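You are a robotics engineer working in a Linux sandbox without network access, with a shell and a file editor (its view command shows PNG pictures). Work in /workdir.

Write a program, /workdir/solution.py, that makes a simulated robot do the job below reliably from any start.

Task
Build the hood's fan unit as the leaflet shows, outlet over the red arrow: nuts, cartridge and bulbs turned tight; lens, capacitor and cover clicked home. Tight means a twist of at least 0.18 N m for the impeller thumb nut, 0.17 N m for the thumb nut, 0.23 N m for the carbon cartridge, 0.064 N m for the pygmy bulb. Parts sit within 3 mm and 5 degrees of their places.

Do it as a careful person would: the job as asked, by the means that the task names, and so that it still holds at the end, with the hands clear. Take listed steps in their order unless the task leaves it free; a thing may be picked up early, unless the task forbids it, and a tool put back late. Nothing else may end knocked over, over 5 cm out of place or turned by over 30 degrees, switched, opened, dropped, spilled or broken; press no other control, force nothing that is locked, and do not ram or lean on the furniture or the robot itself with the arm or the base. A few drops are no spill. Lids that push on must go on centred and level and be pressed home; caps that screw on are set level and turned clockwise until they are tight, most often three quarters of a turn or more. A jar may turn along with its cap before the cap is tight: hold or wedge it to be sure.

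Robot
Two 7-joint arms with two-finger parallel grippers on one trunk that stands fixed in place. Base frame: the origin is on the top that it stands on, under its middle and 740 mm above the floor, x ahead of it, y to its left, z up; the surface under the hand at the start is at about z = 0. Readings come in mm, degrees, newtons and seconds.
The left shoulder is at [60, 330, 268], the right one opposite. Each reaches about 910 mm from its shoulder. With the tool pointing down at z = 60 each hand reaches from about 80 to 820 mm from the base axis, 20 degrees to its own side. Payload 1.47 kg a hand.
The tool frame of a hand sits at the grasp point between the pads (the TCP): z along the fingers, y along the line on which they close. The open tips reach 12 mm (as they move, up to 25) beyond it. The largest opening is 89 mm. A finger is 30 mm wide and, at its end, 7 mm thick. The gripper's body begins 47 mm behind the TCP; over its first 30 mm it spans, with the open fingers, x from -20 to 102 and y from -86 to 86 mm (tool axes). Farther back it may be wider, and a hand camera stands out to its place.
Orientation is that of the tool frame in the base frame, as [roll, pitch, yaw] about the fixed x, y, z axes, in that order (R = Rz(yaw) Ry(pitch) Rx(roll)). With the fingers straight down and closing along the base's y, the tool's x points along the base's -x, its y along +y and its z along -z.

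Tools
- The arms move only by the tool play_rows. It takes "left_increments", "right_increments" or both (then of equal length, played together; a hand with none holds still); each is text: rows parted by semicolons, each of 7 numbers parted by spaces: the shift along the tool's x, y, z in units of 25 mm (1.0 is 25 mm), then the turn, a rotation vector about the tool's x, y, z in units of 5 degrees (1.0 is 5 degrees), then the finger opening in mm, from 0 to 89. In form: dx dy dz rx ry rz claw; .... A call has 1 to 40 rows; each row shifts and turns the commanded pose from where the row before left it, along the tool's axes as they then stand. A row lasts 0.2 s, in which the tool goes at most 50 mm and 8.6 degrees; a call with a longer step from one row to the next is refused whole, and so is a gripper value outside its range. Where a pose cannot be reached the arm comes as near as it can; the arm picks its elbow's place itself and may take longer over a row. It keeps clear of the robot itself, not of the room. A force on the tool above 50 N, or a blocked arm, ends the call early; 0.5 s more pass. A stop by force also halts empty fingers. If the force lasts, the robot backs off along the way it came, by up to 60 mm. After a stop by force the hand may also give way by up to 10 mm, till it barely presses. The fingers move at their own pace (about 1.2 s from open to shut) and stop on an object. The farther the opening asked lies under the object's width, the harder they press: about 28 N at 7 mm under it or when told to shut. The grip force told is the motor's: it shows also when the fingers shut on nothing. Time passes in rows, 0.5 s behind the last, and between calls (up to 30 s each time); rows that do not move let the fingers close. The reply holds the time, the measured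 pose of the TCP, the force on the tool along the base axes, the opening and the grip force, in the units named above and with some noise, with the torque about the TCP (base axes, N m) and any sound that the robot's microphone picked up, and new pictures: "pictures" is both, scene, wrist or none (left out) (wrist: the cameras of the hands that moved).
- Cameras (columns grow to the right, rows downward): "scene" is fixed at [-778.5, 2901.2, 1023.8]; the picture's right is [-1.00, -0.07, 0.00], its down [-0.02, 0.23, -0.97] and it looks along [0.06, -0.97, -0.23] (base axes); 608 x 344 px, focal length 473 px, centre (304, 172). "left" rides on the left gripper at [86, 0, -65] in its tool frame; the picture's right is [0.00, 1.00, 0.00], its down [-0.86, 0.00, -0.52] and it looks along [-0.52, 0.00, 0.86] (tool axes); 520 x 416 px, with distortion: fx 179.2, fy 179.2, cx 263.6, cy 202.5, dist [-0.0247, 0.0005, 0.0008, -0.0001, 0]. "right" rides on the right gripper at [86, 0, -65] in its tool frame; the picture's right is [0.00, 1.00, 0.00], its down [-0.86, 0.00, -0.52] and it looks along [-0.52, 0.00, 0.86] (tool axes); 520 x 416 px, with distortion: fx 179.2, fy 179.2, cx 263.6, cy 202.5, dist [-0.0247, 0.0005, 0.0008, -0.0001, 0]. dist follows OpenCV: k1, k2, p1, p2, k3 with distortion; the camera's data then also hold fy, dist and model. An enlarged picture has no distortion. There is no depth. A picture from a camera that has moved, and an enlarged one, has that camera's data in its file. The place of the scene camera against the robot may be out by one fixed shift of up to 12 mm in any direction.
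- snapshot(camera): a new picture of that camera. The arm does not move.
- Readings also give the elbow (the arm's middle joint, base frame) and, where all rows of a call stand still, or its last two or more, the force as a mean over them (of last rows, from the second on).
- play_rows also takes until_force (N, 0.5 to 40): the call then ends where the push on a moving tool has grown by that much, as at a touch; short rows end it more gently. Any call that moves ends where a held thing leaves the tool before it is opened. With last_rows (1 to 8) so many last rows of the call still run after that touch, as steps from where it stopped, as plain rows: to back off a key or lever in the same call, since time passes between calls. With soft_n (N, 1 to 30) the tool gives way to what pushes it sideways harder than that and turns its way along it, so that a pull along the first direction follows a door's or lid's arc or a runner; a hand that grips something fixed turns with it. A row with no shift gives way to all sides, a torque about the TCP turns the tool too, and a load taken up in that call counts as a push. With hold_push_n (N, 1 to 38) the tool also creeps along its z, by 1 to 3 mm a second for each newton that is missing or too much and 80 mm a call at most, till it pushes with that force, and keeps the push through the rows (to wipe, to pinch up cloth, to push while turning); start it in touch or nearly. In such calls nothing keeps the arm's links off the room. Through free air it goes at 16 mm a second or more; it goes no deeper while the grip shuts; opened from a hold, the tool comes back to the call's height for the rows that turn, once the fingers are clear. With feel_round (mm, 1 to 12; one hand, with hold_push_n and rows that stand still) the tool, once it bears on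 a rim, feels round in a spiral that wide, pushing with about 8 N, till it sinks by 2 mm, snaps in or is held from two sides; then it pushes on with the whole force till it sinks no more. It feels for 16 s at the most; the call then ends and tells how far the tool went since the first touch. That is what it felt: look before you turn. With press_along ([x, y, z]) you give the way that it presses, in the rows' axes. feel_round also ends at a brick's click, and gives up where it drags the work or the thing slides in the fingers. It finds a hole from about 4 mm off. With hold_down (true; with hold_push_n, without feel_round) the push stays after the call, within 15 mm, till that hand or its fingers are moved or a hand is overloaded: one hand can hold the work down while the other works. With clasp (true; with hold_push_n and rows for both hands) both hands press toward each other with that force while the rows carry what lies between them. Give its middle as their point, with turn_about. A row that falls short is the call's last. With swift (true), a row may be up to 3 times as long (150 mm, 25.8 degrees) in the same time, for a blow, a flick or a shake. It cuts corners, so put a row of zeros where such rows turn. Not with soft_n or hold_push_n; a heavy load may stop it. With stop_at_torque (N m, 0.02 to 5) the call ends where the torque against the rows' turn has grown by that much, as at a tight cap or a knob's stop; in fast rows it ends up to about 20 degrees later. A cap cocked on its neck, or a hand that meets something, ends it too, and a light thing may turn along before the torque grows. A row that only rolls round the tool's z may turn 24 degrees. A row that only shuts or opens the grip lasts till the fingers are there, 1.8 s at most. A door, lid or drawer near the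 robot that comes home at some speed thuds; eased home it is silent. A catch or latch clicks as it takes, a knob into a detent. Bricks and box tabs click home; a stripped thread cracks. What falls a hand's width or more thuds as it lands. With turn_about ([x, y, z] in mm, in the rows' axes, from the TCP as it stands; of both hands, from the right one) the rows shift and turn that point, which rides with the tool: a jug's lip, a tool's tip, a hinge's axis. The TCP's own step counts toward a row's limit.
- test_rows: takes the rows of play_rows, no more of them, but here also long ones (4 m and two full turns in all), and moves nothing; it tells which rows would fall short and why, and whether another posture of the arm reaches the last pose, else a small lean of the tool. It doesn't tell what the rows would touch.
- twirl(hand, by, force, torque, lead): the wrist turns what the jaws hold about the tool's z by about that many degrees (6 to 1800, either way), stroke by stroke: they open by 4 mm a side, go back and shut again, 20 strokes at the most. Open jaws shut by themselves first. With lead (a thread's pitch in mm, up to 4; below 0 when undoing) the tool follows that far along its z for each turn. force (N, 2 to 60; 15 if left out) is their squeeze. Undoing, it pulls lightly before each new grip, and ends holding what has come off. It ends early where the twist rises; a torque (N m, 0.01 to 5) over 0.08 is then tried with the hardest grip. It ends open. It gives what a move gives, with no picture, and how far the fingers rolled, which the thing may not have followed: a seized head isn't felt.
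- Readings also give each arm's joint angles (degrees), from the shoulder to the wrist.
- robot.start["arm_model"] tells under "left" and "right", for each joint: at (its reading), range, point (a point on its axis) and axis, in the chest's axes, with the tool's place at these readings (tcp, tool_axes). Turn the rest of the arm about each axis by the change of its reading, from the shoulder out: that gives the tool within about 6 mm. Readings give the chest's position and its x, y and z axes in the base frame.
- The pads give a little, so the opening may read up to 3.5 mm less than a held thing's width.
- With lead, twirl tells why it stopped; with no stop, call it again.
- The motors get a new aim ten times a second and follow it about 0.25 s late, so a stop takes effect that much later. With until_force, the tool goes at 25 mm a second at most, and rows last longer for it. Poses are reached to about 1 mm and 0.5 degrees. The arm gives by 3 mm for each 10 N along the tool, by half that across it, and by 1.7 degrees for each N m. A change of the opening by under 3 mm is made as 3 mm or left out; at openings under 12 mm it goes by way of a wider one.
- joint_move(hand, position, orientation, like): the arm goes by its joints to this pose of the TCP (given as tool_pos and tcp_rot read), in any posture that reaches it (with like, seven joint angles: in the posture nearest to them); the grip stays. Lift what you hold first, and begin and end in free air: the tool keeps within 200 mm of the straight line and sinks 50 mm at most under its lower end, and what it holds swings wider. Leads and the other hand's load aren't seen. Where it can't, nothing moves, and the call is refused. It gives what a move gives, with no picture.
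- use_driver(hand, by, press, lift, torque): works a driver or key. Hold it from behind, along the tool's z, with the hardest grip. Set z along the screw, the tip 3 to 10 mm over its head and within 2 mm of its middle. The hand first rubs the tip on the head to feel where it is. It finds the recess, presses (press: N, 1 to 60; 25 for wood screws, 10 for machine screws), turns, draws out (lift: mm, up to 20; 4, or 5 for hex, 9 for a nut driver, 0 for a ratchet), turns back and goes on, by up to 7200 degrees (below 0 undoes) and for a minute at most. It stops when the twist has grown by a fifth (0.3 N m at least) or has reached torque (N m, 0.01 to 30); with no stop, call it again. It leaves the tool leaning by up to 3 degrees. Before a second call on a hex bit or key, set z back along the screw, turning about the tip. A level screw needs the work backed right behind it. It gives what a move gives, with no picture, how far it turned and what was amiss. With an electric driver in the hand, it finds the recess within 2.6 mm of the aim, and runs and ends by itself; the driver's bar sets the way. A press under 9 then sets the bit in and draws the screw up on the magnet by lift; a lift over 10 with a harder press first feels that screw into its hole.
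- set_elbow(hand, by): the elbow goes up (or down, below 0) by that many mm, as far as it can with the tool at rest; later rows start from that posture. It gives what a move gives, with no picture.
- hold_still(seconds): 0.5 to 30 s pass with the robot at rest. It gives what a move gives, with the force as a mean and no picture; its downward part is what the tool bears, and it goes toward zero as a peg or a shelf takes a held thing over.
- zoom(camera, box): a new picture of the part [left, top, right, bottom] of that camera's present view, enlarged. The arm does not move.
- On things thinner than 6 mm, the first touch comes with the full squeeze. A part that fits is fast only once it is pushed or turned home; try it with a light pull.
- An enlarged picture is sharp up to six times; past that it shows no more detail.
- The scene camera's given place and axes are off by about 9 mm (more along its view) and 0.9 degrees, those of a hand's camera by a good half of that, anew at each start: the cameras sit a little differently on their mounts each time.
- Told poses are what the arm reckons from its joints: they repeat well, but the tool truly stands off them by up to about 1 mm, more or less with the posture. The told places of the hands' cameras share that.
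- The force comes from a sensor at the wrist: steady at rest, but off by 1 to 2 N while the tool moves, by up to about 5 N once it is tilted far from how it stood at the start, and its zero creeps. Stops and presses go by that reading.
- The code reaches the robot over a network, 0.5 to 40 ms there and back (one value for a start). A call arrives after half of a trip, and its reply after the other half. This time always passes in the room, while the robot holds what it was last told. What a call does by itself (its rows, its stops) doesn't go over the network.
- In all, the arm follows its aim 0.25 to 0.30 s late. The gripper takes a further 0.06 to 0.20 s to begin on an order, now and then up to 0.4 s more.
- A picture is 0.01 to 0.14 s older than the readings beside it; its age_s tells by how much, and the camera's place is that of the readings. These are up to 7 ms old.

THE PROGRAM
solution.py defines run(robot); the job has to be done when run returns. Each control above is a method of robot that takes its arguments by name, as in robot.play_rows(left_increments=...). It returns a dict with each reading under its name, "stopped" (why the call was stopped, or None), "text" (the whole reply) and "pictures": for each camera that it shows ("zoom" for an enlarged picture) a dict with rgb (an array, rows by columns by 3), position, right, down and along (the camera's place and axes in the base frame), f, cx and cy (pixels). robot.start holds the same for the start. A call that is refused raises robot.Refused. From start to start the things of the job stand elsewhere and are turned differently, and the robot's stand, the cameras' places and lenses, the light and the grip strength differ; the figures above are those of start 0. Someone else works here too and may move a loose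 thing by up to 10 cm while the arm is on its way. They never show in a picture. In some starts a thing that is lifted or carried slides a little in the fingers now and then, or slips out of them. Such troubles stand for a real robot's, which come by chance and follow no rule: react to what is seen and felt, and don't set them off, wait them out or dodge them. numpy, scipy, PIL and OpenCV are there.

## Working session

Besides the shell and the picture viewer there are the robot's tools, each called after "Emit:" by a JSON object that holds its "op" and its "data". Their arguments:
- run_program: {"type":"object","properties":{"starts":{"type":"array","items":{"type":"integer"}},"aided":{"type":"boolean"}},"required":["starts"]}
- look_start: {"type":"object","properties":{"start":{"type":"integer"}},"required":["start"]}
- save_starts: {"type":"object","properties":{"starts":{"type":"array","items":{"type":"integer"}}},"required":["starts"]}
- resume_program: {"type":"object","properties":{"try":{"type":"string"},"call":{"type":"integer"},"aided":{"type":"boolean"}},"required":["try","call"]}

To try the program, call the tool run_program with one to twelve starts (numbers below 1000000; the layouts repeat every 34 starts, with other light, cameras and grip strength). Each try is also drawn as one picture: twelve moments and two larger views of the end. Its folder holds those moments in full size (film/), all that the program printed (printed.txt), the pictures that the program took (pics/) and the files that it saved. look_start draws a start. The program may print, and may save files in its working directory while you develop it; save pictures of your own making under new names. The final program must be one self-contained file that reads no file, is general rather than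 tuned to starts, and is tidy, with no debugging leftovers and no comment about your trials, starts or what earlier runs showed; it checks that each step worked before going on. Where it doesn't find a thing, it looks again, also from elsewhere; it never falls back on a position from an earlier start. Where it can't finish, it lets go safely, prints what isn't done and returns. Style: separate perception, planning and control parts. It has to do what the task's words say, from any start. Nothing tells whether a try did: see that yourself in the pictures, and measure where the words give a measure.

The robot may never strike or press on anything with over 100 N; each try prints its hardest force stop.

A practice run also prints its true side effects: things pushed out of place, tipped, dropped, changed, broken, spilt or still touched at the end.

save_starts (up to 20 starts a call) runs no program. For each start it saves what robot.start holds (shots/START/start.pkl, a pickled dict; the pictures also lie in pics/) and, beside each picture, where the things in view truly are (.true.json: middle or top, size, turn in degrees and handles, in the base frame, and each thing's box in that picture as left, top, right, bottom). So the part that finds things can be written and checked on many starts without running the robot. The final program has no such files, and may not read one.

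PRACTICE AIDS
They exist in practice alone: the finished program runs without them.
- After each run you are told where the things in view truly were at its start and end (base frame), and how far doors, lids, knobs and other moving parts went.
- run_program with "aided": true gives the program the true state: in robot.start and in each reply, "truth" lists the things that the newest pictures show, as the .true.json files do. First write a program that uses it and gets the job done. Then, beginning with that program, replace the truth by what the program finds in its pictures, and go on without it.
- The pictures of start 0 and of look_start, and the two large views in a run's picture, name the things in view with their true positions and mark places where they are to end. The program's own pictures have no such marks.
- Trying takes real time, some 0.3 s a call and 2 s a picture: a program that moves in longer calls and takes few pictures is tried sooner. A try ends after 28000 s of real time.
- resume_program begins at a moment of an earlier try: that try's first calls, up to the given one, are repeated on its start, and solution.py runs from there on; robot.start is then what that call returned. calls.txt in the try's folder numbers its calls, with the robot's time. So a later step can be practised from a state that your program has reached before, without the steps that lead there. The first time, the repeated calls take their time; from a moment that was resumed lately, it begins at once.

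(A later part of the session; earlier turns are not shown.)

```bash
cd /workdir; ls; wc -l src/*; cat src/a_geometry.py src/b_parts.py
```

```text
dev
pics
runs
shots
solution.py
src
start0
v
  264 src/a_geometry.py
  232 src/b_parts.py
  296 src/c_perception.py
  100 src/d_kinematics.py
  252 src/e_planning.py
  164 src/f_control.py
  205 src/h_job.py
 1513 total
import itertools
from dataclasses import dataclass, field
from functools import cached_property, lru_cache

import cv2
import numpy as np
from scipy import ndimage
from scipy.spatial import ConvexHull, cKDTree
from scipy.spatial.transform import Rotation

# =============================================================================
# Geometry: poses (4 x 4 matrices; mm and degrees) and solids
# =============================================================================

X, Y, Z = np.eye(3)


def unit(v):
    v = np.asarray(v, float)
    return v / np.maximum(np.linalg.norm(v, axis=-1, keepdims=True), 1e-12)


def wrap(angle, period=360.0):
    return (angle + period / 2) % period - period / 2


def pose(position=(0, 0, 0), rotation=None):
    result = np.eye(4)
    result[:3, 3] = position
    if rotation is not None:
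        result[:3, :3] = rotation
    return result


def shift(x=0.0, y=0.0, z=0.0):
    return pose((x, y, z))


def turn(axis, angle):
    """The pose turned by `angle` about `axis` through the origin."""
    x, y, z = unit(axis)
    k = np.array([[0, -z, y], [z, 0, -x], [-y, x, 0]])
    a = np.radians(angle)
    return pose(rotation=np.eye(3) + np.sin(a) * k + (1 - np.cos(a)) * k @ k)


def twist(vector):
    """The pose for a shift (first three numbers) and a rotation vector (last three)."""
    result = turn(vector[3:], np.linalg.norm(vector[3:]))
    result[:3, 3] = vector[:3]
    return result


def rotation_vector(frame):
    return Rotation.from_matrix(frame[:3, :3]).as_rotvec(degrees=True)


def inverse(frame):
    return pose(-frame[:3, :3].T @ frame[:3, 3], frame[:3, :3].T)


def apply(frame, points):
    return np.asarray(points, float) @ frame[:3, :3].T + frame[:3, 3]


def heading(vector):
    return np.degrees(np.arctan2(vector[1], vector[0]))


def angle_between(a, b):
    return np.degrees(np.arccos(np.clip(unit(a) @ unit(b), -1, 1)))


def polar(radius, angle):
    return radius * np.cos(np.radians(angle)), radius * np.sin(np.radians(angle))


def sample_count(length):
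    return int(np.clip(length / 1.5, 3, 90))


def line(a, b):
    """Points and tangents along a straight edge."""
    a, b = np.array(a, float), np.array(b, float)
    n = sample_count(np.linalg.norm(b - a))
    return a + (np.arange(n)[:, None] + 0.5) / n * (b - a), np.tile(unit(b - a), (n, 1))


def circle(x, y, z, radius, span=(0, 360)):
    """Points and tangents along a level circle or arc."""
    n = sample_count(max(np.radians(span[1] - span[0]) * radius, 24))
    a = np.radians(span[0] + (np.arange(n) + 0.5) / n * (span[1] - span[0]))
    points = np.stack([x + radius * np.cos(a), y + radius * np.sin(a), np.full(n, z)], 1)
    return points, np.stack([-np.sin(a), np.cos(a), np.zeros(n)], 1)


def outline(corners):
    return [line(a, b) for a, b in zip(corners, [*corners[1:], corners[0]])]


def prism_distance(across, along):
    return np.hypot(np.maximum(across, 0), np.maximum(along, 0)) + np.minimum(np.maximum(across, along), 0)


class Round:
    """An upright cylinder, cone or tube, or a sector of one.

    `rims` names the rims that show as edges: top, bottom, and the same for the bore in capitals.
    """

    def __init__(self, radius, z0, z1, at=(0, 0), bore=0.0, top=None, span=(0, 360), rims="tbT"):
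        self.radius, self.z0, self.z1, self.at = radius, z0, z1, np.array(at, float)
        self.bore, self.top, self.span, self.rims = bore, radius if top is None else top, span, rims

    def distance(self, points):
        dx, dy, z = points[..., 0] - self.at[0], points[..., 1] - self.at[1], points[..., 2]
        r = np.hypot(dx, dy)
        slope = (self.top - self.radius) / (self.z1 - self.z0)
        across = (r - self.radius - slope * (np.clip(z, self.z0, self.z1) - self.z0)) / np.hypot(1, slope)
        if self.bore:
            across = np.maximum(across, self.bore - r)
        if self.span != (0, 360):
            off = np.abs(wrap(np.degrees(np.arctan2(dy, dx)) - np.mean(self.span))) - np.ptp(self.span) / 2
            across = np.maximum(across, r * np.sin(np.radians(np.clip(off, -90, 90))))
        return prism_distance(across, np.maximum(self.z0 - z, z - self.z1))

    def edges(self, eye):
        rims = {"t": (self.z1, self.top), "b": (self.z0, self.radius),
                "T": (self.z1, self.bore), "B": (self.z0, self.bore)}
        found = [circle(*self.at, *rims[key], self.span) for key in self.rims if rims[key][1]]
        slope = (self.top - self.radius) / (self.z1 - self.z0)
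        ratio = (self.radius + slope * (eye[2] - self.z0)) / max(np.linalg.norm(eye[:2] - self.at), 1e-6)
        if abs(ratio) < 1 and self.z1 - self.z0 > 3.5:
            for side in (-1, 1):
                a = heading(eye[:2] - self.at) + side * np.degrees(np.arccos(ratio))
                if (a - self.span[0]) % 360 <= np.ptp(self.span):
                    found.append(line([*(self.at + polar(self.radius, a)), self.z0],
                                      [*(self.at + polar(self.top, a)), self.z1]))
        return found

    def bounds(self):
        r = max(self.radius, self.top)
        return [*(self.at - r), self.z0], [*(self.at + r), self.z1]


class Scroll:
    """An upright wall whose outer radius changes evenly with the angle."""

    def __init__(self, span, radii, thickness, height):
        self.span, self.radii, self.thickness, self.height = span, radii, thickness, height

    def radius(self, angle):
        return np.interp(angle, self.span, self.radii)

    def distance(self, points):
        r, middle = np.hypot(points[..., 0], points[..., 1]), np.mean(self.span)
        off = wrap(np.degrees(np.arctan2(points[..., 1], points[..., 0])) - middle)
        across = np.abs(r - self.radius(middle + off) + self.thickness / 2) - self.thickness / 2
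        beyond = r * np.sin(np.radians(np.clip(np.abs(off) - np.ptp(self.span) / 2, -90, 90)))
        return prism_distance(np.maximum(across, beyond), np.abs(points[..., 2] - self.height / 2) - self.height / 2)

    def edges(self, eye):
        angles, found = np.linspace(*self.span, 130), []
        for inset, z in itertools.product((0, self.thickness), (0, self.height)):
            points = np.stack([*polar(self.radius(angles) - inset, angles), np.full(len(angles), z)], 1)
            found.append((points, unit(np.gradient(points, axis=0))))
        return found

    def bounds(self):
        r = max(self.radii)
        return [-r, -r, 0], [r, r, self.height]


class Block:
    """A box. `rims` names the edges that show: top, bottom and vertical."""

    def __init__(self, size, z0, z1, at=(0, 0), yaw=0.0, rims="tbv"):
        self.half = np.array([size[0], size[1], z1 - z0]) / 2
        self.frame = shift(*at, (z0 + z1) / 2) @ turn(Z, yaw)
        self.back, self.rims = inverse(self.frame), rims

    def distance(self, points):
        d = np.abs(apply(self.back, points)) - self.half
        return prism_distance(prism_distance(d[..., 0], d[..., 1]), d[..., 2])

    def corners(self, level):
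        return apply(self.frame, np.array([[1, 1, level], [-1, 1, level], [-1, -1, level], [1, -1, level]]) * self.half)

    def edges(self, eye):
        top, bottom = self.corners(1), self.corners(-1)
        kinds = {"t": outline(top), "b": outline(bottom), "v": [line(a, b) for a, b in zip(top, bottom)]}
        return [edge for key in self.rims for edge in kinds[key]]

    def bounds(self):
        corners = np.r_[self.corners(1), self.corners(-1)]
        return corners.min(0), corners.max(0)


class Hull:
    """The convex hull of some corners. Its distance errs on the near side."""

    def __init__(self, corners):
        self.corners = np.array(corners, float)
        self.planes = np.unique(ConvexHull(self.corners).equations.round(6), axis=0)

    def distance(self, points):
        return (self.planes[:, :3] @ points.T + self.planes[:, 3:]).max(0)

    def edges(self, eye):
        return []

    def bounds(self):
        return self.corners.min(0), self.corners.max(0)


class Shape:
    """A union of solids, with flat marks on it. A clear shape hides nothing."""

    def __init__(self, solids, marks=(), clear=False):
        self.solids, self.marks, self.clear = list(solids), list(marks), clear
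        bounds = np.array([solid.bounds() for solid in self.solids])
        self.low, self.high = bounds[:, 0].min(0), bounds[:, 1].max(0)
        self.middle = (self.low + self.high) / 2
        self.reach = np.linalg.norm(self.high - self.low) / 2

    def distance(self, points):
        return np.min([solid.distance(points) for solid in self.solids], axis=0)

    @cached_property
    def surface(self):
        """Points all over the surface, a few millimetres apart."""
        found = []
        for solid in self.solids:
            low, high = np.array(solid.bounds(), float)
            step = np.clip(np.sort(high - low)[1] / 30, 2.5, 7.0)
            axes = [np.linspace(a, b, int((b - a) / step) + 2) for a, b in zip(low, high)]
            grid = np.stack(np.meshgrid(*axes), -1).reshape(-1, 3)
            grid = grid[np.abs(solid.distance(grid)) < 0.55 * step]
            slope = np.stack([solid.distance(grid + 0.1 * e) - solid.distance(grid - 0.1 * e) for e in (X, Y, Z)], 1)
            found.append(grid - solid.distance(grid)[:, None] * unit(slope))
        points = np.concatenate(found)
        return points[self.distance(points) > -1.0]

    def edges(self, eye):
        found = [edge for solid in self.solids for edge in solid.edges(eye)] + self.marks
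        return np.concatenate([e[0] for e in found]), np.concatenate([e[1] for e in found])

    def hides(self, points, eye, margin=-0.15):
        """Whether the shape, grown by `margin`, stands between each point and the eye."""
        rays = unit(eye - points)
        nearest = np.einsum("ij,ij->i", self.middle - points, rays)
        miss = np.linalg.norm(points + rays * nearest[:, None] - self.middle, axis=1)
        along = np.maximum(nearest - self.reach - abs(margin), 0.5)
        end = np.minimum(nearest + self.reach + abs(margin), np.linalg.norm(eye - points, axis=1))
        hidden = np.zeros(len(points), bool)
        live = np.flatnonzero((miss < self.reach + abs(margin)) & (along < end))
        for step in range(60):
            if not len(live):
                break
            gap = self.distance(points[live] + rays[live] * along[live, None]) - margin
            hidden[live[gap < 0]] = True
            along[live] += np.maximum(gap, 0.5 + 0.05 * step)
            live = live[(gap >= 0) & (along[live] < end[live])]
        return hidden


# =============================================================================
# Models: the hand, the parts, and where the leaflet puts them
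# =============================================================================

FULL_OPENING = 89.0
FINGER_HALF_WIDTH = 15.0
CAMERA = pose((86, 0, -65), np.array([[0, 1, 0], [-0.856, 0, -0.517], [-0.517, 0, 0.856]]).T)


def finger_reach(opening):
    """How far the fingertips stand beyond the TCP."""
    return np.sqrt(55.0 ** 2 - (opening / 2 - 9) ** 2) - 29.5


@lru_cache(maxsize=None)
def hand_shape(opening):
    """The gripper and its camera in the tool frame."""
    def slab(half_width, profile):
        return Hull([(x, y, z) for x in (-half_width, half_width) for y, z in profile])

    def box(x, y, z):
        return Hull(list(itertools.product(x, y, z)))

    pad, tip = opening / 2, finger_reach(opening)
    knuckle, rise = 56 + 0.35 * opening, -36 - 0.36 * max(opening, 15)
    finger = [(pad, tip), (pad + 7, tip), (pad + 15, tip - 18), (pad + 15, tip - 43), (pad, tip - 43)]
    linkage = [(pad + 2, tip - 41), (pad + 16, tip - 41), (knuckle, rise), (knuckle, rise - 14), (52, -88), (10, -52)]
    solids = [slab(half_width, [(side * y, z) for y, z in profile])
              for side in (-1, 1) for half_width, profile in ((FINGER_HALF_WIDTH, finger), (13, linkage))]
    solids.append(Hull([(a * x, b * 52, z) for a in (-1, 1) for b in (-1, 1) for x, z in ((23, -47), (38, -157))]))
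    solids.append(Hull([(*polar(46, a), z) for a in range(0, 360, 45) for z in (-157, -215)]))
    solids.append(box((-57, -25), (-18, 18), (-122, -82)))
    camera = [box((74, 111), (-14, 14), (-99, -61)), box((30, 100), (-8, 8), (-132, -94))]
    return Shape(solids + camera), Shape(solids)


@dataclass(eq=False)
class Grasp:
    frame: np.ndarray   # the tool in the part's frame
    width: float        # of the part between the pads
    opening: float      # of the fingers on the way there
    cost: float = 0.0


def pinch(frame, width, low, pitch=0.0, x=0.0, play=16.0, cost=0.0):
    """Two grasps, with the camera either way, that close along the y axis of `frame`.

    The hand comes down that frame's z axis, leaning by `pitch` toward its x axis. The fingertips
    end with their middle at `x` and their lowest corner at the height `low`.
    """
    tips = shift(x, 0, low + FINGER_HALF_WIDTH * abs(np.sin(np.radians(pitch))))
    tool = frame @ tips @ turn(Y, pitch) @ shift(z=finger_reach(width)) @ turn(Y, 180)
    return [Grasp(tool @ turn(Z, flip), width, min(width + play, FULL_OPENING), cost) for flip in (0, 180)]


def squat_grasps(width, low):
    """Grasps on an upright round part: from straight above or, at a cost, leaning."""
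    return [grasp for pitch, x in ((0, 0), (15, -6), (30, -7))
            for grasp in pinch(pose(), width, low, pitch, x, cost=pitch / 5)]


def slender_grasps(width, low):
    """Grasps on a round part that may stand or lie."""
    grasps = pinch(pose(), width, low + 7)
    for pitch in (30, 45, 60, 90):
        x = FINGER_HALF_WIDTH * np.cos(np.radians(pitch)) - width / 2 + 2
        grasps += pinch(pose(), width, low, pitch, x, play=20, cost=1.0)
    return grasps


def spins(count):
    return [turn(Z, 360 * i / count) for i in range(count)]


@dataclass(eq=False)
class Part:
    name: str
    shape: Shape
    colours: dict = field(default_factory=dict)                # its main colour, and the solids that show others
    symmetry: list = field(default_factory=lambda: spins(1))   # poses that leave the part as it is
    grasps: list = field(default_factory=list)
    rests: list = field(default_factory=lambda: [pose()])      # how it can stand or lie on the table


@dataclass(eq=False)
class Thing:
    """A part at a place in the base frame."""
    part: Part
    frame: np.ndarray

    @property
    def middle(self):
        return apply(self.frame, self.part.shape.middle)

    def surface(self):
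        return apply(self.frame, self.part.shape.surface)

    def hides(self, points, eye, margin):
        back = inverse(self.frame)
        return self.part.shape.hides(apply(back, points), apply(back, eye), margin)


def lying(radius, length):
    return shift(-length / 2, 0, radius) @ turn(Y, 90)


ROUND = spins(24)
PLATE_TOP = 12.0
FAN = np.array([-45.0, 28.0])
STUDS = [FAN + polar(36, angle) for angle in (90, 210, 330)]
RODS = [FAN + (side * 89, 0) for side in (-1, 1)]
LAMP, TERMINAL, CLIP = np.array([112.0, 28.0]), np.array([-90.0, -90.0]), np.array([30.0, -90.0])
SOCKETS = [LAMP + (0, side * 35) for side in (-1, 1)]

PLATE = Part("plate", Shape(
    [Block((300, 250), 4, PLATE_TOP, rims="t"), Block((41, 121), PLATE_TOP, 20, LAMP, rims="tv"),
     Block((45, 29), PLATE_TOP, 23.3, TERMINAL, rims="tv"), Round(16.7, PLATE_TOP, 26, CLIP, bore=13),
     *[Round(3, PLATE_TOP, 32, at, rims="b") for at in STUDS],
     *[Round(2.9, PLATE_TOP, 120, at, rims="b") for at in RODS],
     *[Round(12.4, 20, 40, at, bore=7.5) for at in SOCKETS]],
    [*[circle(*(TERMINAL + (x, y)), 24.5, 2.85) for x in (-13, 0, 13) for y in (-7, 7)],
     *outline([(-117, 102.5, PLATE_TOP), (-87, 102.5, PLATE_TOP), (-102, 121, PLATE_TOP)])]),
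    {"pale": None, "dark": 3})

GROMMET = Part("grommet", Shape([Round(8.9, 0, 9, bore=3.5)]), {"orange": None}, ROUND, squat_grasps(17.8, 1.8))

MOTOR = Part("motor", Shape(
    [Round(26.1, 0, 36.6, rims="b"), Round(9, 36.6, 39.4), Round(3, 39.4, 60, rims="b"),
     *[Round(8.75, 0, 2.8, polar(36, angle), bore=3.58, rims="tT") for angle in (90, 210, 330)]],
    [circle(0, 0, 8.4, 26.2), circle(0, 0, 28.6, 26.2)]),
    {"pale": None}, spins(3),
    [grasp for angle in range(0, 60, 15) for pitch in (0, -20, 20)
     for grasp in pinch(turn(Z, angle), 52.2, 13.5, pitch, cost=abs(pitch) / 8)])

IMPELLER = Part("impeller", Shape(
    [Round(55, 33.5, 36, bore=43.8), Round(54, 0, 3.5, rims="b"), Round(53, 3.5, 33.5, bore=45, rims=""),
     Round(10.55, 3.5, 8.35, bore=3.5)]),
    {"grey": None}, ROUND,
    [grasp for pitch in (0, -20, 20)
     for grasp in pinch(shift(y=48.2), 13.6, 12, pitch, play=14, cost=abs(pitch) / 8)])

IMPELLER_NUT = Part("impeller nut", Shape([Round(7.8, 0, 16.2, rims="b"), Round(12.7, 16.2, 27.1)]),
                    {"red": None}, ROUND, squat_grasps(25.2, 13))

VOLUTE = Scroll((-180, 122), (80.9, 66.85), 4, 90)
HOUSING = Part("housing", Shape(
    [VOLUTE, Block((4, 89.5), 0, 90, (-78.9, 44.75), rims="tb"), Block((4, 38.5), 0, 90, (-34.2, 70.25)),
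     Block((48.7, 28.1), 87, 90, (-56.55, 75.45), rims="t"),
     *[Round(8.65, 0, 90, (side * 89, 0), bore=3.6) for side in (-1, 1)]]),
    {"dark": None},
    grasps=[grasp for pitch in (0, -20, 20) for wall, low, cost in (
        (shift(-78.9, 38) @ turn(Z, 90), 62, 0), (turn(Z, -237) @ shift(y=VOLUTE.radius(-150) - 2.7), 73, 4),
        (turn(Z, -197) @ shift(y=VOLUTE.radius(-110) - 2.7), 75, 4))
        for grasp in pinch(wall, 4.5, low, pitch, play=11, cost=cost + abs(pitch) / 8)])

GUARD = Part("guard", Shape(
    [Round(81.8, 0, 4.1, bore=51.8, rims="tT"), Round(11.9, 0, 21, rims="t"),
     *[Round(10.9, 0, 4.1, (side * 89, 0), bore=4.05, rims="tT") for side in (-1, 1)]]),
    {"dark": None}, spins(2),
    [grasp for angle in range(0, 180, 15) for grasp in pinch(turn(Z, angle), 23.8, 6.5)[:1]])

THUMB_NUT = Part("thumb nut", Shape([Round(12.5, 5.3, 16.8, bore=3.2), Round(7.5, 0, 5.3, rims="")]),
                 {"yellow": None}, ROUND, squat_grasps(25, 4.5))

CARTRIDGE = Part("cartridge", Shape(
    [Round(60.1, 0, 22.1), Block((55.7, 12.1), 22.1, 39.5, rims="tv")], [circle(0, 0, 22.1, 55.7)]),
    {"dark": None, "blue": 1}, spins(2), pinch(pose(), 12.1, 24.5)[:1])

BULB = Part("bulb", Shape(
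    [Round(6.8, 4, 21.7, rims=""), Round(3, 0, 4, top=6.8, rims=""), Round(7.5, 21.7, 29.6, top=13, rims="b"),
     Round(13, 29.6, 47, rims=""), Round(13, 47, 54.2, top=10.3, rims="t"), Round(10.3, 54.2, 57, top=3, rims="")]),
    {"pale": None}, ROUND, slender_grasps(26, 23), [pose(), lying(13, 57)])

NESTS = [shift(x, 0, 4) for x in (-28, 28)]   # where bulbs stand in their holder
HOLDER = Part("bulb holder", Shape([Block((100, 40), 0, 20)], [circle(nest[0, 3], 0, 20, 7.85) for nest in NESTS]),
              {"beige": None}, spins(2))

CAPACITOR = Part("capacitor", Shape([Round(12.4, 0, 51)]), {"blue": None}, ROUND, slender_grasps(24.8, 20),
                 [pose(), lying(12.4, 51)])

COVER = Part("cover", Shape([Block((53.1, 37.2), 0, 21.5)]), {"yellow": None}, spins(2),
             [grasp for angle, width in ((0, 37.2), (90, 53.1)) for pitch in (0, 15, 30)
              for grasp in pinch(turn(Z, angle), width, 3, pitch, cost=pitch / 15)])


def lens_grasps():
    """Across its width from the closed side, or across its height by a corner."""
    grasps = [grasp for x in (0, 20, 40) for grasp in pinch(turn(Z, 90), 50, 48, 0, x, cost=x / 15)]
    flanks = [shift(z=38) @ turn(Y, side * 90) @ turn(Z, 90) for side in (-1, 1)]
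    for flank in flanks:
        grasps += pinch(flank, 76, 0, cost=1.0)
    for pitch in (30, 45, 60):
        grasps += pinch(turn(Z, 90), 50, 39, pitch, 44, cost=3.0)
        for flank in flanks:
            grasps += pinch(flank, 76, -6, pitch, 47, cost=1.0)
    return grasps


LENS = Part("lens", Shape([Block((50, 130), 0, 76)], clear=True), {"pale": None}, spins(2), lens_grasps(),
            [pose(), shift(-38, 0, 25) @ turn(Y, 90), shift(0, 38, 65) @ turn(X, 90)])

BOARD = [(-210, -96, 3), (210, -96, 3), (210, 70, 265), (-210, 70, 265)]
LEAFLET = Part("leaflet", Shape([Hull([*BOARD, (-210, 96, 0), (210, 96, 0)])], outline(BOARD)), {"pale": None})


@dataclass(eq=False)
class Seat:
    """Where a part belongs on the plate."""
    name: str
    part: Part
    frame: np.ndarray      # in the plate's frame
    entry: float           # how far above it the part first meets its guide
    twist: float = 0.0     # N m that make a screwed part tight
    clicks: bool = False


STEPS = [
    *[Seat(f"grommet {i + 1}", GROMMET, shift(*at, PLATE_TOP), 20) for i, at in enumerate(STUDS)],
    Seat("motor", MOTOR, shift(*FAN, 21), 11),
    Seat("impeller", IMPELLER, shift(*FAN, 60.3), 21),
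    Seat("impeller nut", IMPELLER_NUT, shift(*FAN, 68.6), 13, twist=0.18),
    Seat("housing", HOUSING, shift(*FAN, PLATE_TOP), 108),
    Seat("guard", GUARD, shift(*FAN, 102), 18),
    *[Seat(f"thumb nut {i + 1}", THUMB_NUT, shift(*at, 106), 14, twist=0.17) for i, at in enumerate(RODS)],
    Seat("cartridge", CARTRIDGE, shift(*FAN, 106), 18, twist=0.23),
    *[Seat(f"bulb {i + 1}", BULB, shift(*at, 22.5), 17.5, twist=0.064) for i, at in enumerate(SOCKETS)],
    Seat("cover", COVER, shift(*TERMINAL, PLATE_TOP), 13, clicks=True),
    Seat("capacitor", CAPACITOR, shift(*CLIP, PLATE_TOP), 14, clicks=True),
    Seat("lens", LENS, shift(*LAMP, PLATE_TOP), 66, clicks=True),
]
```

```bash
cd /workdir; cat src/c_perception.py
```

```text
# =============================================================================
# Perception: fitting the models' edges to pictures
# =============================================================================

HUES = {"wood": (0, 0), "beige": (-0.11, -0.12), "grey": (-0.18, -0.25), "blue": (-0.5, -0.62),
        "yellow": (0.02, 0.62), "orange": (0.4, 0.12), "red": (0.55, -0.2)}   # red-green and green-blue, from the wood's


@dataclass
class Eye:
    """What has been learnt about a hand's camera."""
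    mount: np.ndarray = field(default_factory=pose)                                # how it sits off its told place
    wood: np.ndarray = field(default_factory=lambda: np.array([0.18, 0.29]))       # the table's hue in its pictures

    def learn_wood(self, pictures):
        hues = np.concatenate([picture.hues()[::5, ::5, :2].reshape(-1, 2) for picture in pictures])
        for reach in (0.16, 0.1, 0.06):
            self.wood = np.median(hues[np.linalg.norm(hues - self.wood, axis=1) < reach], axis=0)


class Picture:
    """An undistorted picture. `blinds` are the parts of the robot that may stand in its way."""

    def __init__(self, data, eye, blinds):
        u, _, v = np.linalg.svd(np.array([data["right"], data["down"], data["along"]]).T)
        self.told = pose(data["position"], u @ v)
        self.eye, self.blinds = eye, blinds
        self.rgb, self.focal = np.asarray(data["rgb"]), data["f"]
        self.centre = np.array([data["cx"], data["cy"]]) - 0.5
        self.size = np.array(self.rgb.shape[1::-1])

    @property
    def camera(self):
        return self.told @ self.eye.mount

    @cached_property
    def tones(self):
        return cv2.GaussianBlur(np.sqrt(self.rgb.astype(np.float32) / 255 + 0.01), (0, 0), 0.9)

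    def hues(self):
        """Red against green, green against blue, and brightness, as logarithms."""
        r, g, b = cv2.split(np.log(cv2.GaussianBlur(self.rgb.astype(np.float32), (0, 0), 1.2) + 6))
        return np.dstack([r - g, g - b, (r + g + b) / 3])

    @cached_property
    def colours(self):
        """A mask for each named colour, and under "any" the pixels that the robot leaves free."""
        hues = self.hues()
        nearest = np.argmin([np.sum((hues[..., :2] - np.float32(self.eye.wood + hue)) ** 2, -1) for hue in HUES.values()], 0)
        masks = {name: nearest == i for i, name in enumerate(HUES)}
        light = hues[..., 2] - np.median(hues[masks["wood"], 2] if masks["wood"].mean() > 0.05 else hues[..., 2] - 0.3)
        masks["dark"] = masks["grey"] & (light < -0.3) | (nearest < 3) & (light < -0.55)
        masks["pale"] = (masks["grey"] + 0.5 * masks["beige"]) * (light > -0.35)
        masks["any"] = np.ones_like(masks["wood"])
        columns, rows = np.meshgrid(*(np.arange(4, size - 4, 8) for size in self.size))
        rays = np.c_[(np.c_[columns.ravel(), rows.ravel()] - self.centre) / self.focal, np.ones(rows.size)]
        rays, eye = rays @ self.camera[:3, :3].T, self.camera[:3, 3]
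        free = self.shows(eye + rays * (eye[2] / np.maximum(-rays[:, 2:], 0.3)), margin=2.0).reshape(rows.shape)
        free = cv2.resize(free.astype(np.uint8), tuple(self.size), interpolation=cv2.INTER_NEAREST)
        return {name: np.uint8(255.0 * mask * free) for name, mask in masks.items()}

    def project(self, points):
        """Pixels and depths of points in the base frame."""
        local = apply(inverse(self.camera), points)
        depth = local[..., 2]
        return local[..., :2] / np.maximum(depth, 1.0)[..., None] * self.focal + self.centre, depth

    def shows(self, points, others=(), margin=1.0):
        """Which points lie in the picture, with neither the robot nor one of `others` in front."""
        pixels, depth = self.project(points)
        shown = (depth > 20) & (pixels > 3).all(1) & (pixels < self.size - 4).all(1)
        for thing in (*self.blinds, *others):
            if not thing.part.shape.clear and shown.any():
                shown[shown] = ~thing.hides(points[shown], self.camera[:3, 3], margin)
        return shown

    def edge_peaks(self, pixels, normals, reach, count=4):
        """Offsets and strengths of the strongest edges along each normal."""
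        steps = np.arange(-reach - 1, reach + 1.01, 0.5)
        tangents = normals[:, ::-1] * [-1, 1]
        profile = 0
        for aside in (-1.5, 0, 1.5):
            grid = (pixels[:, None] + steps[:, None] * normals[:, None] + aside * tangents[:, None]).astype(np.float32)
            profile = profile + cv2.remap(self.tones, grid, None, cv2.INTER_LINEAR, None, cv2.BORDER_REPLICATE) / 3
        slope = np.linalg.norm(profile[:, 2:] - profile[:, :-2], axis=2)
        before, here, after = slope[:, :-2], slope[:, 1:-1], slope[:, 2:]
        strengths = np.where((here > before) & (here >= after), here, 0)
        offsets = steps[2:-2] + 0.25 * (before - after) / np.minimum(before - 2 * here + after, -1e-9)
        best = np.argsort(-strengths, axis=1)[:, :count]
        return np.take_along_axis(offsets, best, 1), np.take_along_axis(strengths, best, 1)


def visible_edges(picture, things, others):
    """Points and tangents, in the base frame, of the edges of `things` that the picture should show."""
    eye, found = picture.camera[:3, 3], []
    for thing in things:
        points, tangents = thing.part.shape.edges(apply(inverse(thing.frame), eye))
        points, tangents = apply(thing.frame, points), tangents @ thing.frame[:3, :3].T
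        shown = picture.shows(points, others)
        shown &= np.linalg.norm(np.cross(tangents, unit(points - eye)), axis=1) > 0.3
        for blind in things:
            if not blind.part.shape.clear and shown.any():
                shown[shown] = ~blind.hides(points[shown], eye, -0.15)
        found.append((points[shown], tangents[shown]))
    return np.concatenate([f[0] for f in found]), np.concatenate([f[1] for f in found])


@dataclass
class Fit:
    motion: np.ndarray   # takes the things from where they were thought to be to where they are seen
    support: float       # share of the expected edge points that were found
    points: int          # number of expected edge points


LEVEL = np.array([1.0, 1.0, 0.0, 0.0, 0.0, 0.0])
YAW = np.array([0.0, 0.0, 0.0, 0.0, 0.0, 1.0])
FINE = (1.2, 0.8, 0.5, 0.4, 0.3, 0.3)
COARSE = (7, 6, 5, 4, 3, 2, *FINE)


def fit_edges(pictures, things, pivot, freedom, spreads=FINE, others=(), mount_freedom=np.zeros(6)):
    """Move `things` as one body until their edges lie on those in the pictures.

    `freedom` tells by how much they may be off along and about the axes of `pivot`, and
    `mount_freedom` the same for the camera. Edges are sought within each of `spreads` in turn.
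    """
    sigma = np.maximum(np.r_[freedom, mount_freedom], 1e-4)
    state, mount, edges = np.zeros(12), pictures[0].eye.mount, {}
    motion, found, expected = pose(), 0, 0
    for step, spread in enumerate(spreads):
        normal, pull = np.diag(sigma ** -2.0), -state * sigma ** -2.0
        moved, found, expected = motion @ pivot, 0, 0
        for picture in pictures:
            if step in (0, len(spreads) - 4):
                points, tangents = visible_edges(picture, [Thing(t.part, motion @ t.frame) for t in things], others)
                edges[picture] = apply(inverse(motion), points), tangents @ motion[:3, :3]
            points, tangents = apply(motion, edges[picture][0]), edges[picture][1] @ motion[:3, :3].T
            if len(points) < 3:
                continue
            camera = picture.camera
            pixels, depth = picture.project(points)
            normals = unit(picture.project(points + 0.1 * tangents)[0] - pixels)[:, ::-1] * [-1, 1]
            scale = picture.focal / np.maximum(depth, 20)
            window = np.maximum(0.6 * spread * scale, 0.8)
            offsets, strengths = picture.edge_peaks(pixels, normals, int(min(40, 2.5 * window.max() + 1)))
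            weights = np.minimum(strengths, 0.04) * (strengths > 0.008) * np.exp(-0.5 * (offsets / window[:, None]) ** 2)
            total = weights.sum(1)
            error = (weights * offsets).sum(1) / (total + 1e-9)
            weight = 0.2 * total / (total + 0.01) / window ** 2
            outward = np.einsum("ij,ij->i", normals, pixels - picture.centre) / picture.focal
            gradient = np.c_[normals, -outward] * scale[:, None] @ camera[:3, :3].T
            jacobian = np.hstack([sign * block @ frame[:3, :3] for sign, frame in ((1, moved), (-1, camera))
                                  for block in (gradient, np.radians(np.cross(points - frame[:3, 3], gradient)))])
            normal += jacobian.T @ (jacobian * weight[:, None])
            pull += jacobian.T @ (weight * error)
            found, expected = found + np.sum(total > 0.008), expected + len(points)
        state += np.linalg.solve(normal, pull) * (1.3 if spread > 1 else 1.0)
        motion = pivot @ twist(state[:6]) @ inverse(pivot)
        if mount_freedom.any():
            pictures[0].eye.mount = mount @ twist(state[6:])
    return Fit(motion, found / max(expected, 1), expected)


# =============================================================================
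# Perception: finding things on the table
# =============================================================================

CELL, STOREY, HIGHEST_CHARTED = 3.0, 6.0, 135.0


def spread_out(points, count):
    """So many of the points, each as far as can be from those before it."""
    chosen, distance = [], np.linalg.norm(points - points.mean(0), axis=1) + 1e6
    while len(chosen) < min(count, len(points)):
        chosen.append(points[distance.argmax()])
        distance = np.minimum(distance, np.linalg.norm(points - chosen[-1], axis=1))
    return np.array(chosen)


@lru_cache(maxsize=None)
def template(part, rest):
    """A part at rest, from above: points that show each of its colours, and points just outside its outline."""
    back, surface = inverse(part.rests[rest]), apply(part.rests[rest], part.shape.surface)
    step = 1.0 + part.shape.reach / 200
    axes = [np.arange(low - 9, high + 9, step) for low, high in zip(surface.min(0)[:2], surface.max(0))]
    tops = np.stack(np.meshgrid(*axes, [0.0]), -1)[:, :, 0]
    for z in np.arange(1, surface[:, 2].max(), 2 * step):
        tops[part.shape.distance(apply(back, (tops * [1, 1, 0] + z * Z).reshape(-1, 3))).reshape(tops.shape[:2]) < 0, 2] = z
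    depth = step * ndimage.distance_transform_edt(tops[..., 2])
    gap, nearest = ndimage.distance_transform_edt(tops[..., 2] == 0, step, return_indices=True)
    tops[..., 2] = tops[(*nearest, 2)]
    low = tops[..., 2] < HIGHEST_CHARTED
    main, *others = part.colours
    inside = {main: np.r_[spread_out(tops[low & (depth > 1.9) & (depth < 5)], 32), spread_out(tops[low & (depth > 2.9)], 16)]}
    for colour in others:
        points = tops[part.shape.solids[part.colours[colour]].distance(apply(back, tops)) < 0.1]
        inside[colour] = spread_out(points[points[:, 2] > points[:, 2].max() - 1], 16)
    return inside, spread_out(tops[low & (np.abs(gap - 5.5) < step)], 36)


class Chart:
    """A part of the table from above: which share of the pictures shows a colour at each cell and height."""

    def __init__(self, pictures, low, high):
        self.pictures, self.border = pictures, 80
        self.corner = np.array(low, float) - self.border * CELL
        self.size = ((np.array(high) - low) / CELL).astype(int) + 2 * self.border
        self.counts = {}

    def places(self, cells):
        return self.corner + CELL * np.asarray(cells)

    def count(self, colour, storey):
        if (colour, storey) not in self.counts:
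            total = np.zeros(self.size, np.float32)
            for picture in self.pictures:
                lens = np.array([[picture.focal, 0, picture.centre[0]], [0, picture.focal, picture.centre[1]], [0, 0, 1]])
                plane = np.array([[0, CELL, self.corner[0]], [CELL, 0, self.corner[1]], [0, 0, storey * STOREY], [0, 0, 1]])
                total += cv2.warpPerspective(picture.colours[colour], lens @ inverse(picture.camera)[:3] @ plane,
                                             tuple(self.size[::-1]), flags=cv2.INTER_LINEAR | cv2.WARP_INVERSE_MAP)
            self.counts[colour, storey] = total if colour == "any" else total / np.maximum(self.count("any", storey), 100)
        return self.counts[colour, storey]

    def shares(self, colour, points, cells):
        """The colour's share at each of the points, as seen from each of the cells."""
        offsets = np.round(points[:, :2] / CELL).astype(int) @ [self.size[1], 1]
        storeys = np.round(points[:, 2] / STOREY).astype(int)
        return np.array([self.count(colour, storey).take(cells + offset) for offset, storey in zip(offsets, storeys)])

    def share_at(self, colour, point):
        cell = np.round((point[:2] - self.corner) / CELL).astype(int).clip(0, self.size - 1)
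        return self.count(colour, round(point[2] / STOREY))[tuple(cell)]

    def guesses(self, part, rest, floor, count):
        """The poses at which the colours best match a part in this rest, with their scores."""
        inside, ring = template(part, rest)
        main, ground = next(iter(inside)), "pale" if floor else "wood"
        reach = np.linalg.norm(ring[:, :2], axis=1).max()
        stride = 1 + int(reach / 130)
        grid = np.stack(np.meshgrid(*(np.arange(self.border, size - self.border, stride) for size in self.size)), -1)
        cells = grid.reshape(-1, 2) @ [self.size[1], 1]
        span = 360 / (len(part.symmetry) if abs(part.rests[rest][2, 2]) > 0.9 else 1)
        found = []
        for yaw in np.arange(0, span, np.clip(np.degrees(4.5 / reach), 2, 15)):
            frame = shift(z=floor) @ turn(Z, yaw)
            live = cells[self.shares(main, apply(frame, inside[main][-5:]), cells).mean(0) > 0.3]
            score = np.mean([self.shares(c, apply(frame, points), live).mean(0) for c, points in inside.items()], 0)
            live, score = live[score > 0.35], score[score > 0.35]
            score *= np.maximum(*(self.shares(ground, apply(frame, ring * [1, 1, up]), live) for up in (0, 1))).mean(0) ** 2
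            found.append(np.c_[score, self.places(np.transpose(np.divmod(live, self.size[1]))), np.full(len(live), yaw)])
        found, best = np.concatenate(found), []
        while len(best) < count and len(found):
            score, x, y, yaw = found[found[:, 0].argmax()]
            best.append((score, shift(x, y, floor) @ turn(Z, yaw) @ part.rests[rest]))
            found = found[(np.hypot(found[:, 1] - x, found[:, 2] - y) > 0.8 * reach)
                          | (np.abs(wrap(found[:, 3] - yaw, span)) > 35)]
        return best


def overlap(first, second):
    """Whether two things claim the same part of the table."""
    if np.linalg.norm(first.middle - second.middle) > first.part.shape.reach + second.part.shape.reach:
        return False
    return any((b.part.shape.distance(apply(inverse(b.frame), a.surface())) < 0).mean() > 0.25
               for a, b in ((first, second), (second, first)))


def locate(pictures, thing, doubt, spreads, others=()):
    """Slide a thing on its floor until it matches the pictures. Returns the fit."""
    pictures = [picture for picture in pictures if picture.shows(thing.surface()[::20]).any()] or pictures[:1]
    spins_freely = thing.part.symmetry is ROUND and abs(thing.frame[2, 2]) > 0.9
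    freedom = doubt * LEVEL + YAW * (not spins_freely) * np.degrees(doubt / min(thing.part.shape.reach, 60))
    fit = fit_edges(pictures, [thing], pose(thing.middle), freedom, spreads, others)
    thing.frame = fit.motion @ thing.frame
    return fit


def sightings(chart, part, known, count=1, rests=None, floor=0.0):
    """The best places for a part that the known things leave free, as (merit, thing), best first."""
    guesses = [guess for rest in rests or range(len(part.rests)) for guess in chart.guesses(part, rest, floor, count + 8)]
    if part is BULB:
        frames = [thing.frame @ nest for thing in known if thing.part is HOLDER for nest in NESTS]
        guesses += [(chart.share_at("pale", apply(frame, [0, 0, 48])), frame) for frame in frames]
    guesses = [(score, Thing(part, frame)) for score, frame in sorted(guesses, key=lambda guess: -guess[0])]
    guesses = [(score, thing) for score, thing in guesses if not any(overlap(thing, other) for other in known)]
    rated = []
    for score, thing in guesses[:count + 4]:
        fit = locate(chart.pictures, thing, 4, (6, 5, 4, 3, 2.5, 2, 1.5, 1.2, 1.2), known)
        rated.append((score * fit.support * fit.points / (fit.points + 8), thing, score, fit))
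    found = []
    for merit, thing, *more in sorted(rated, key=lambda entry: -entry[0]):
        if not any(overlap(thing, other[1]) for other in found):
            found.append((merit, thing, *more))
    return found
```

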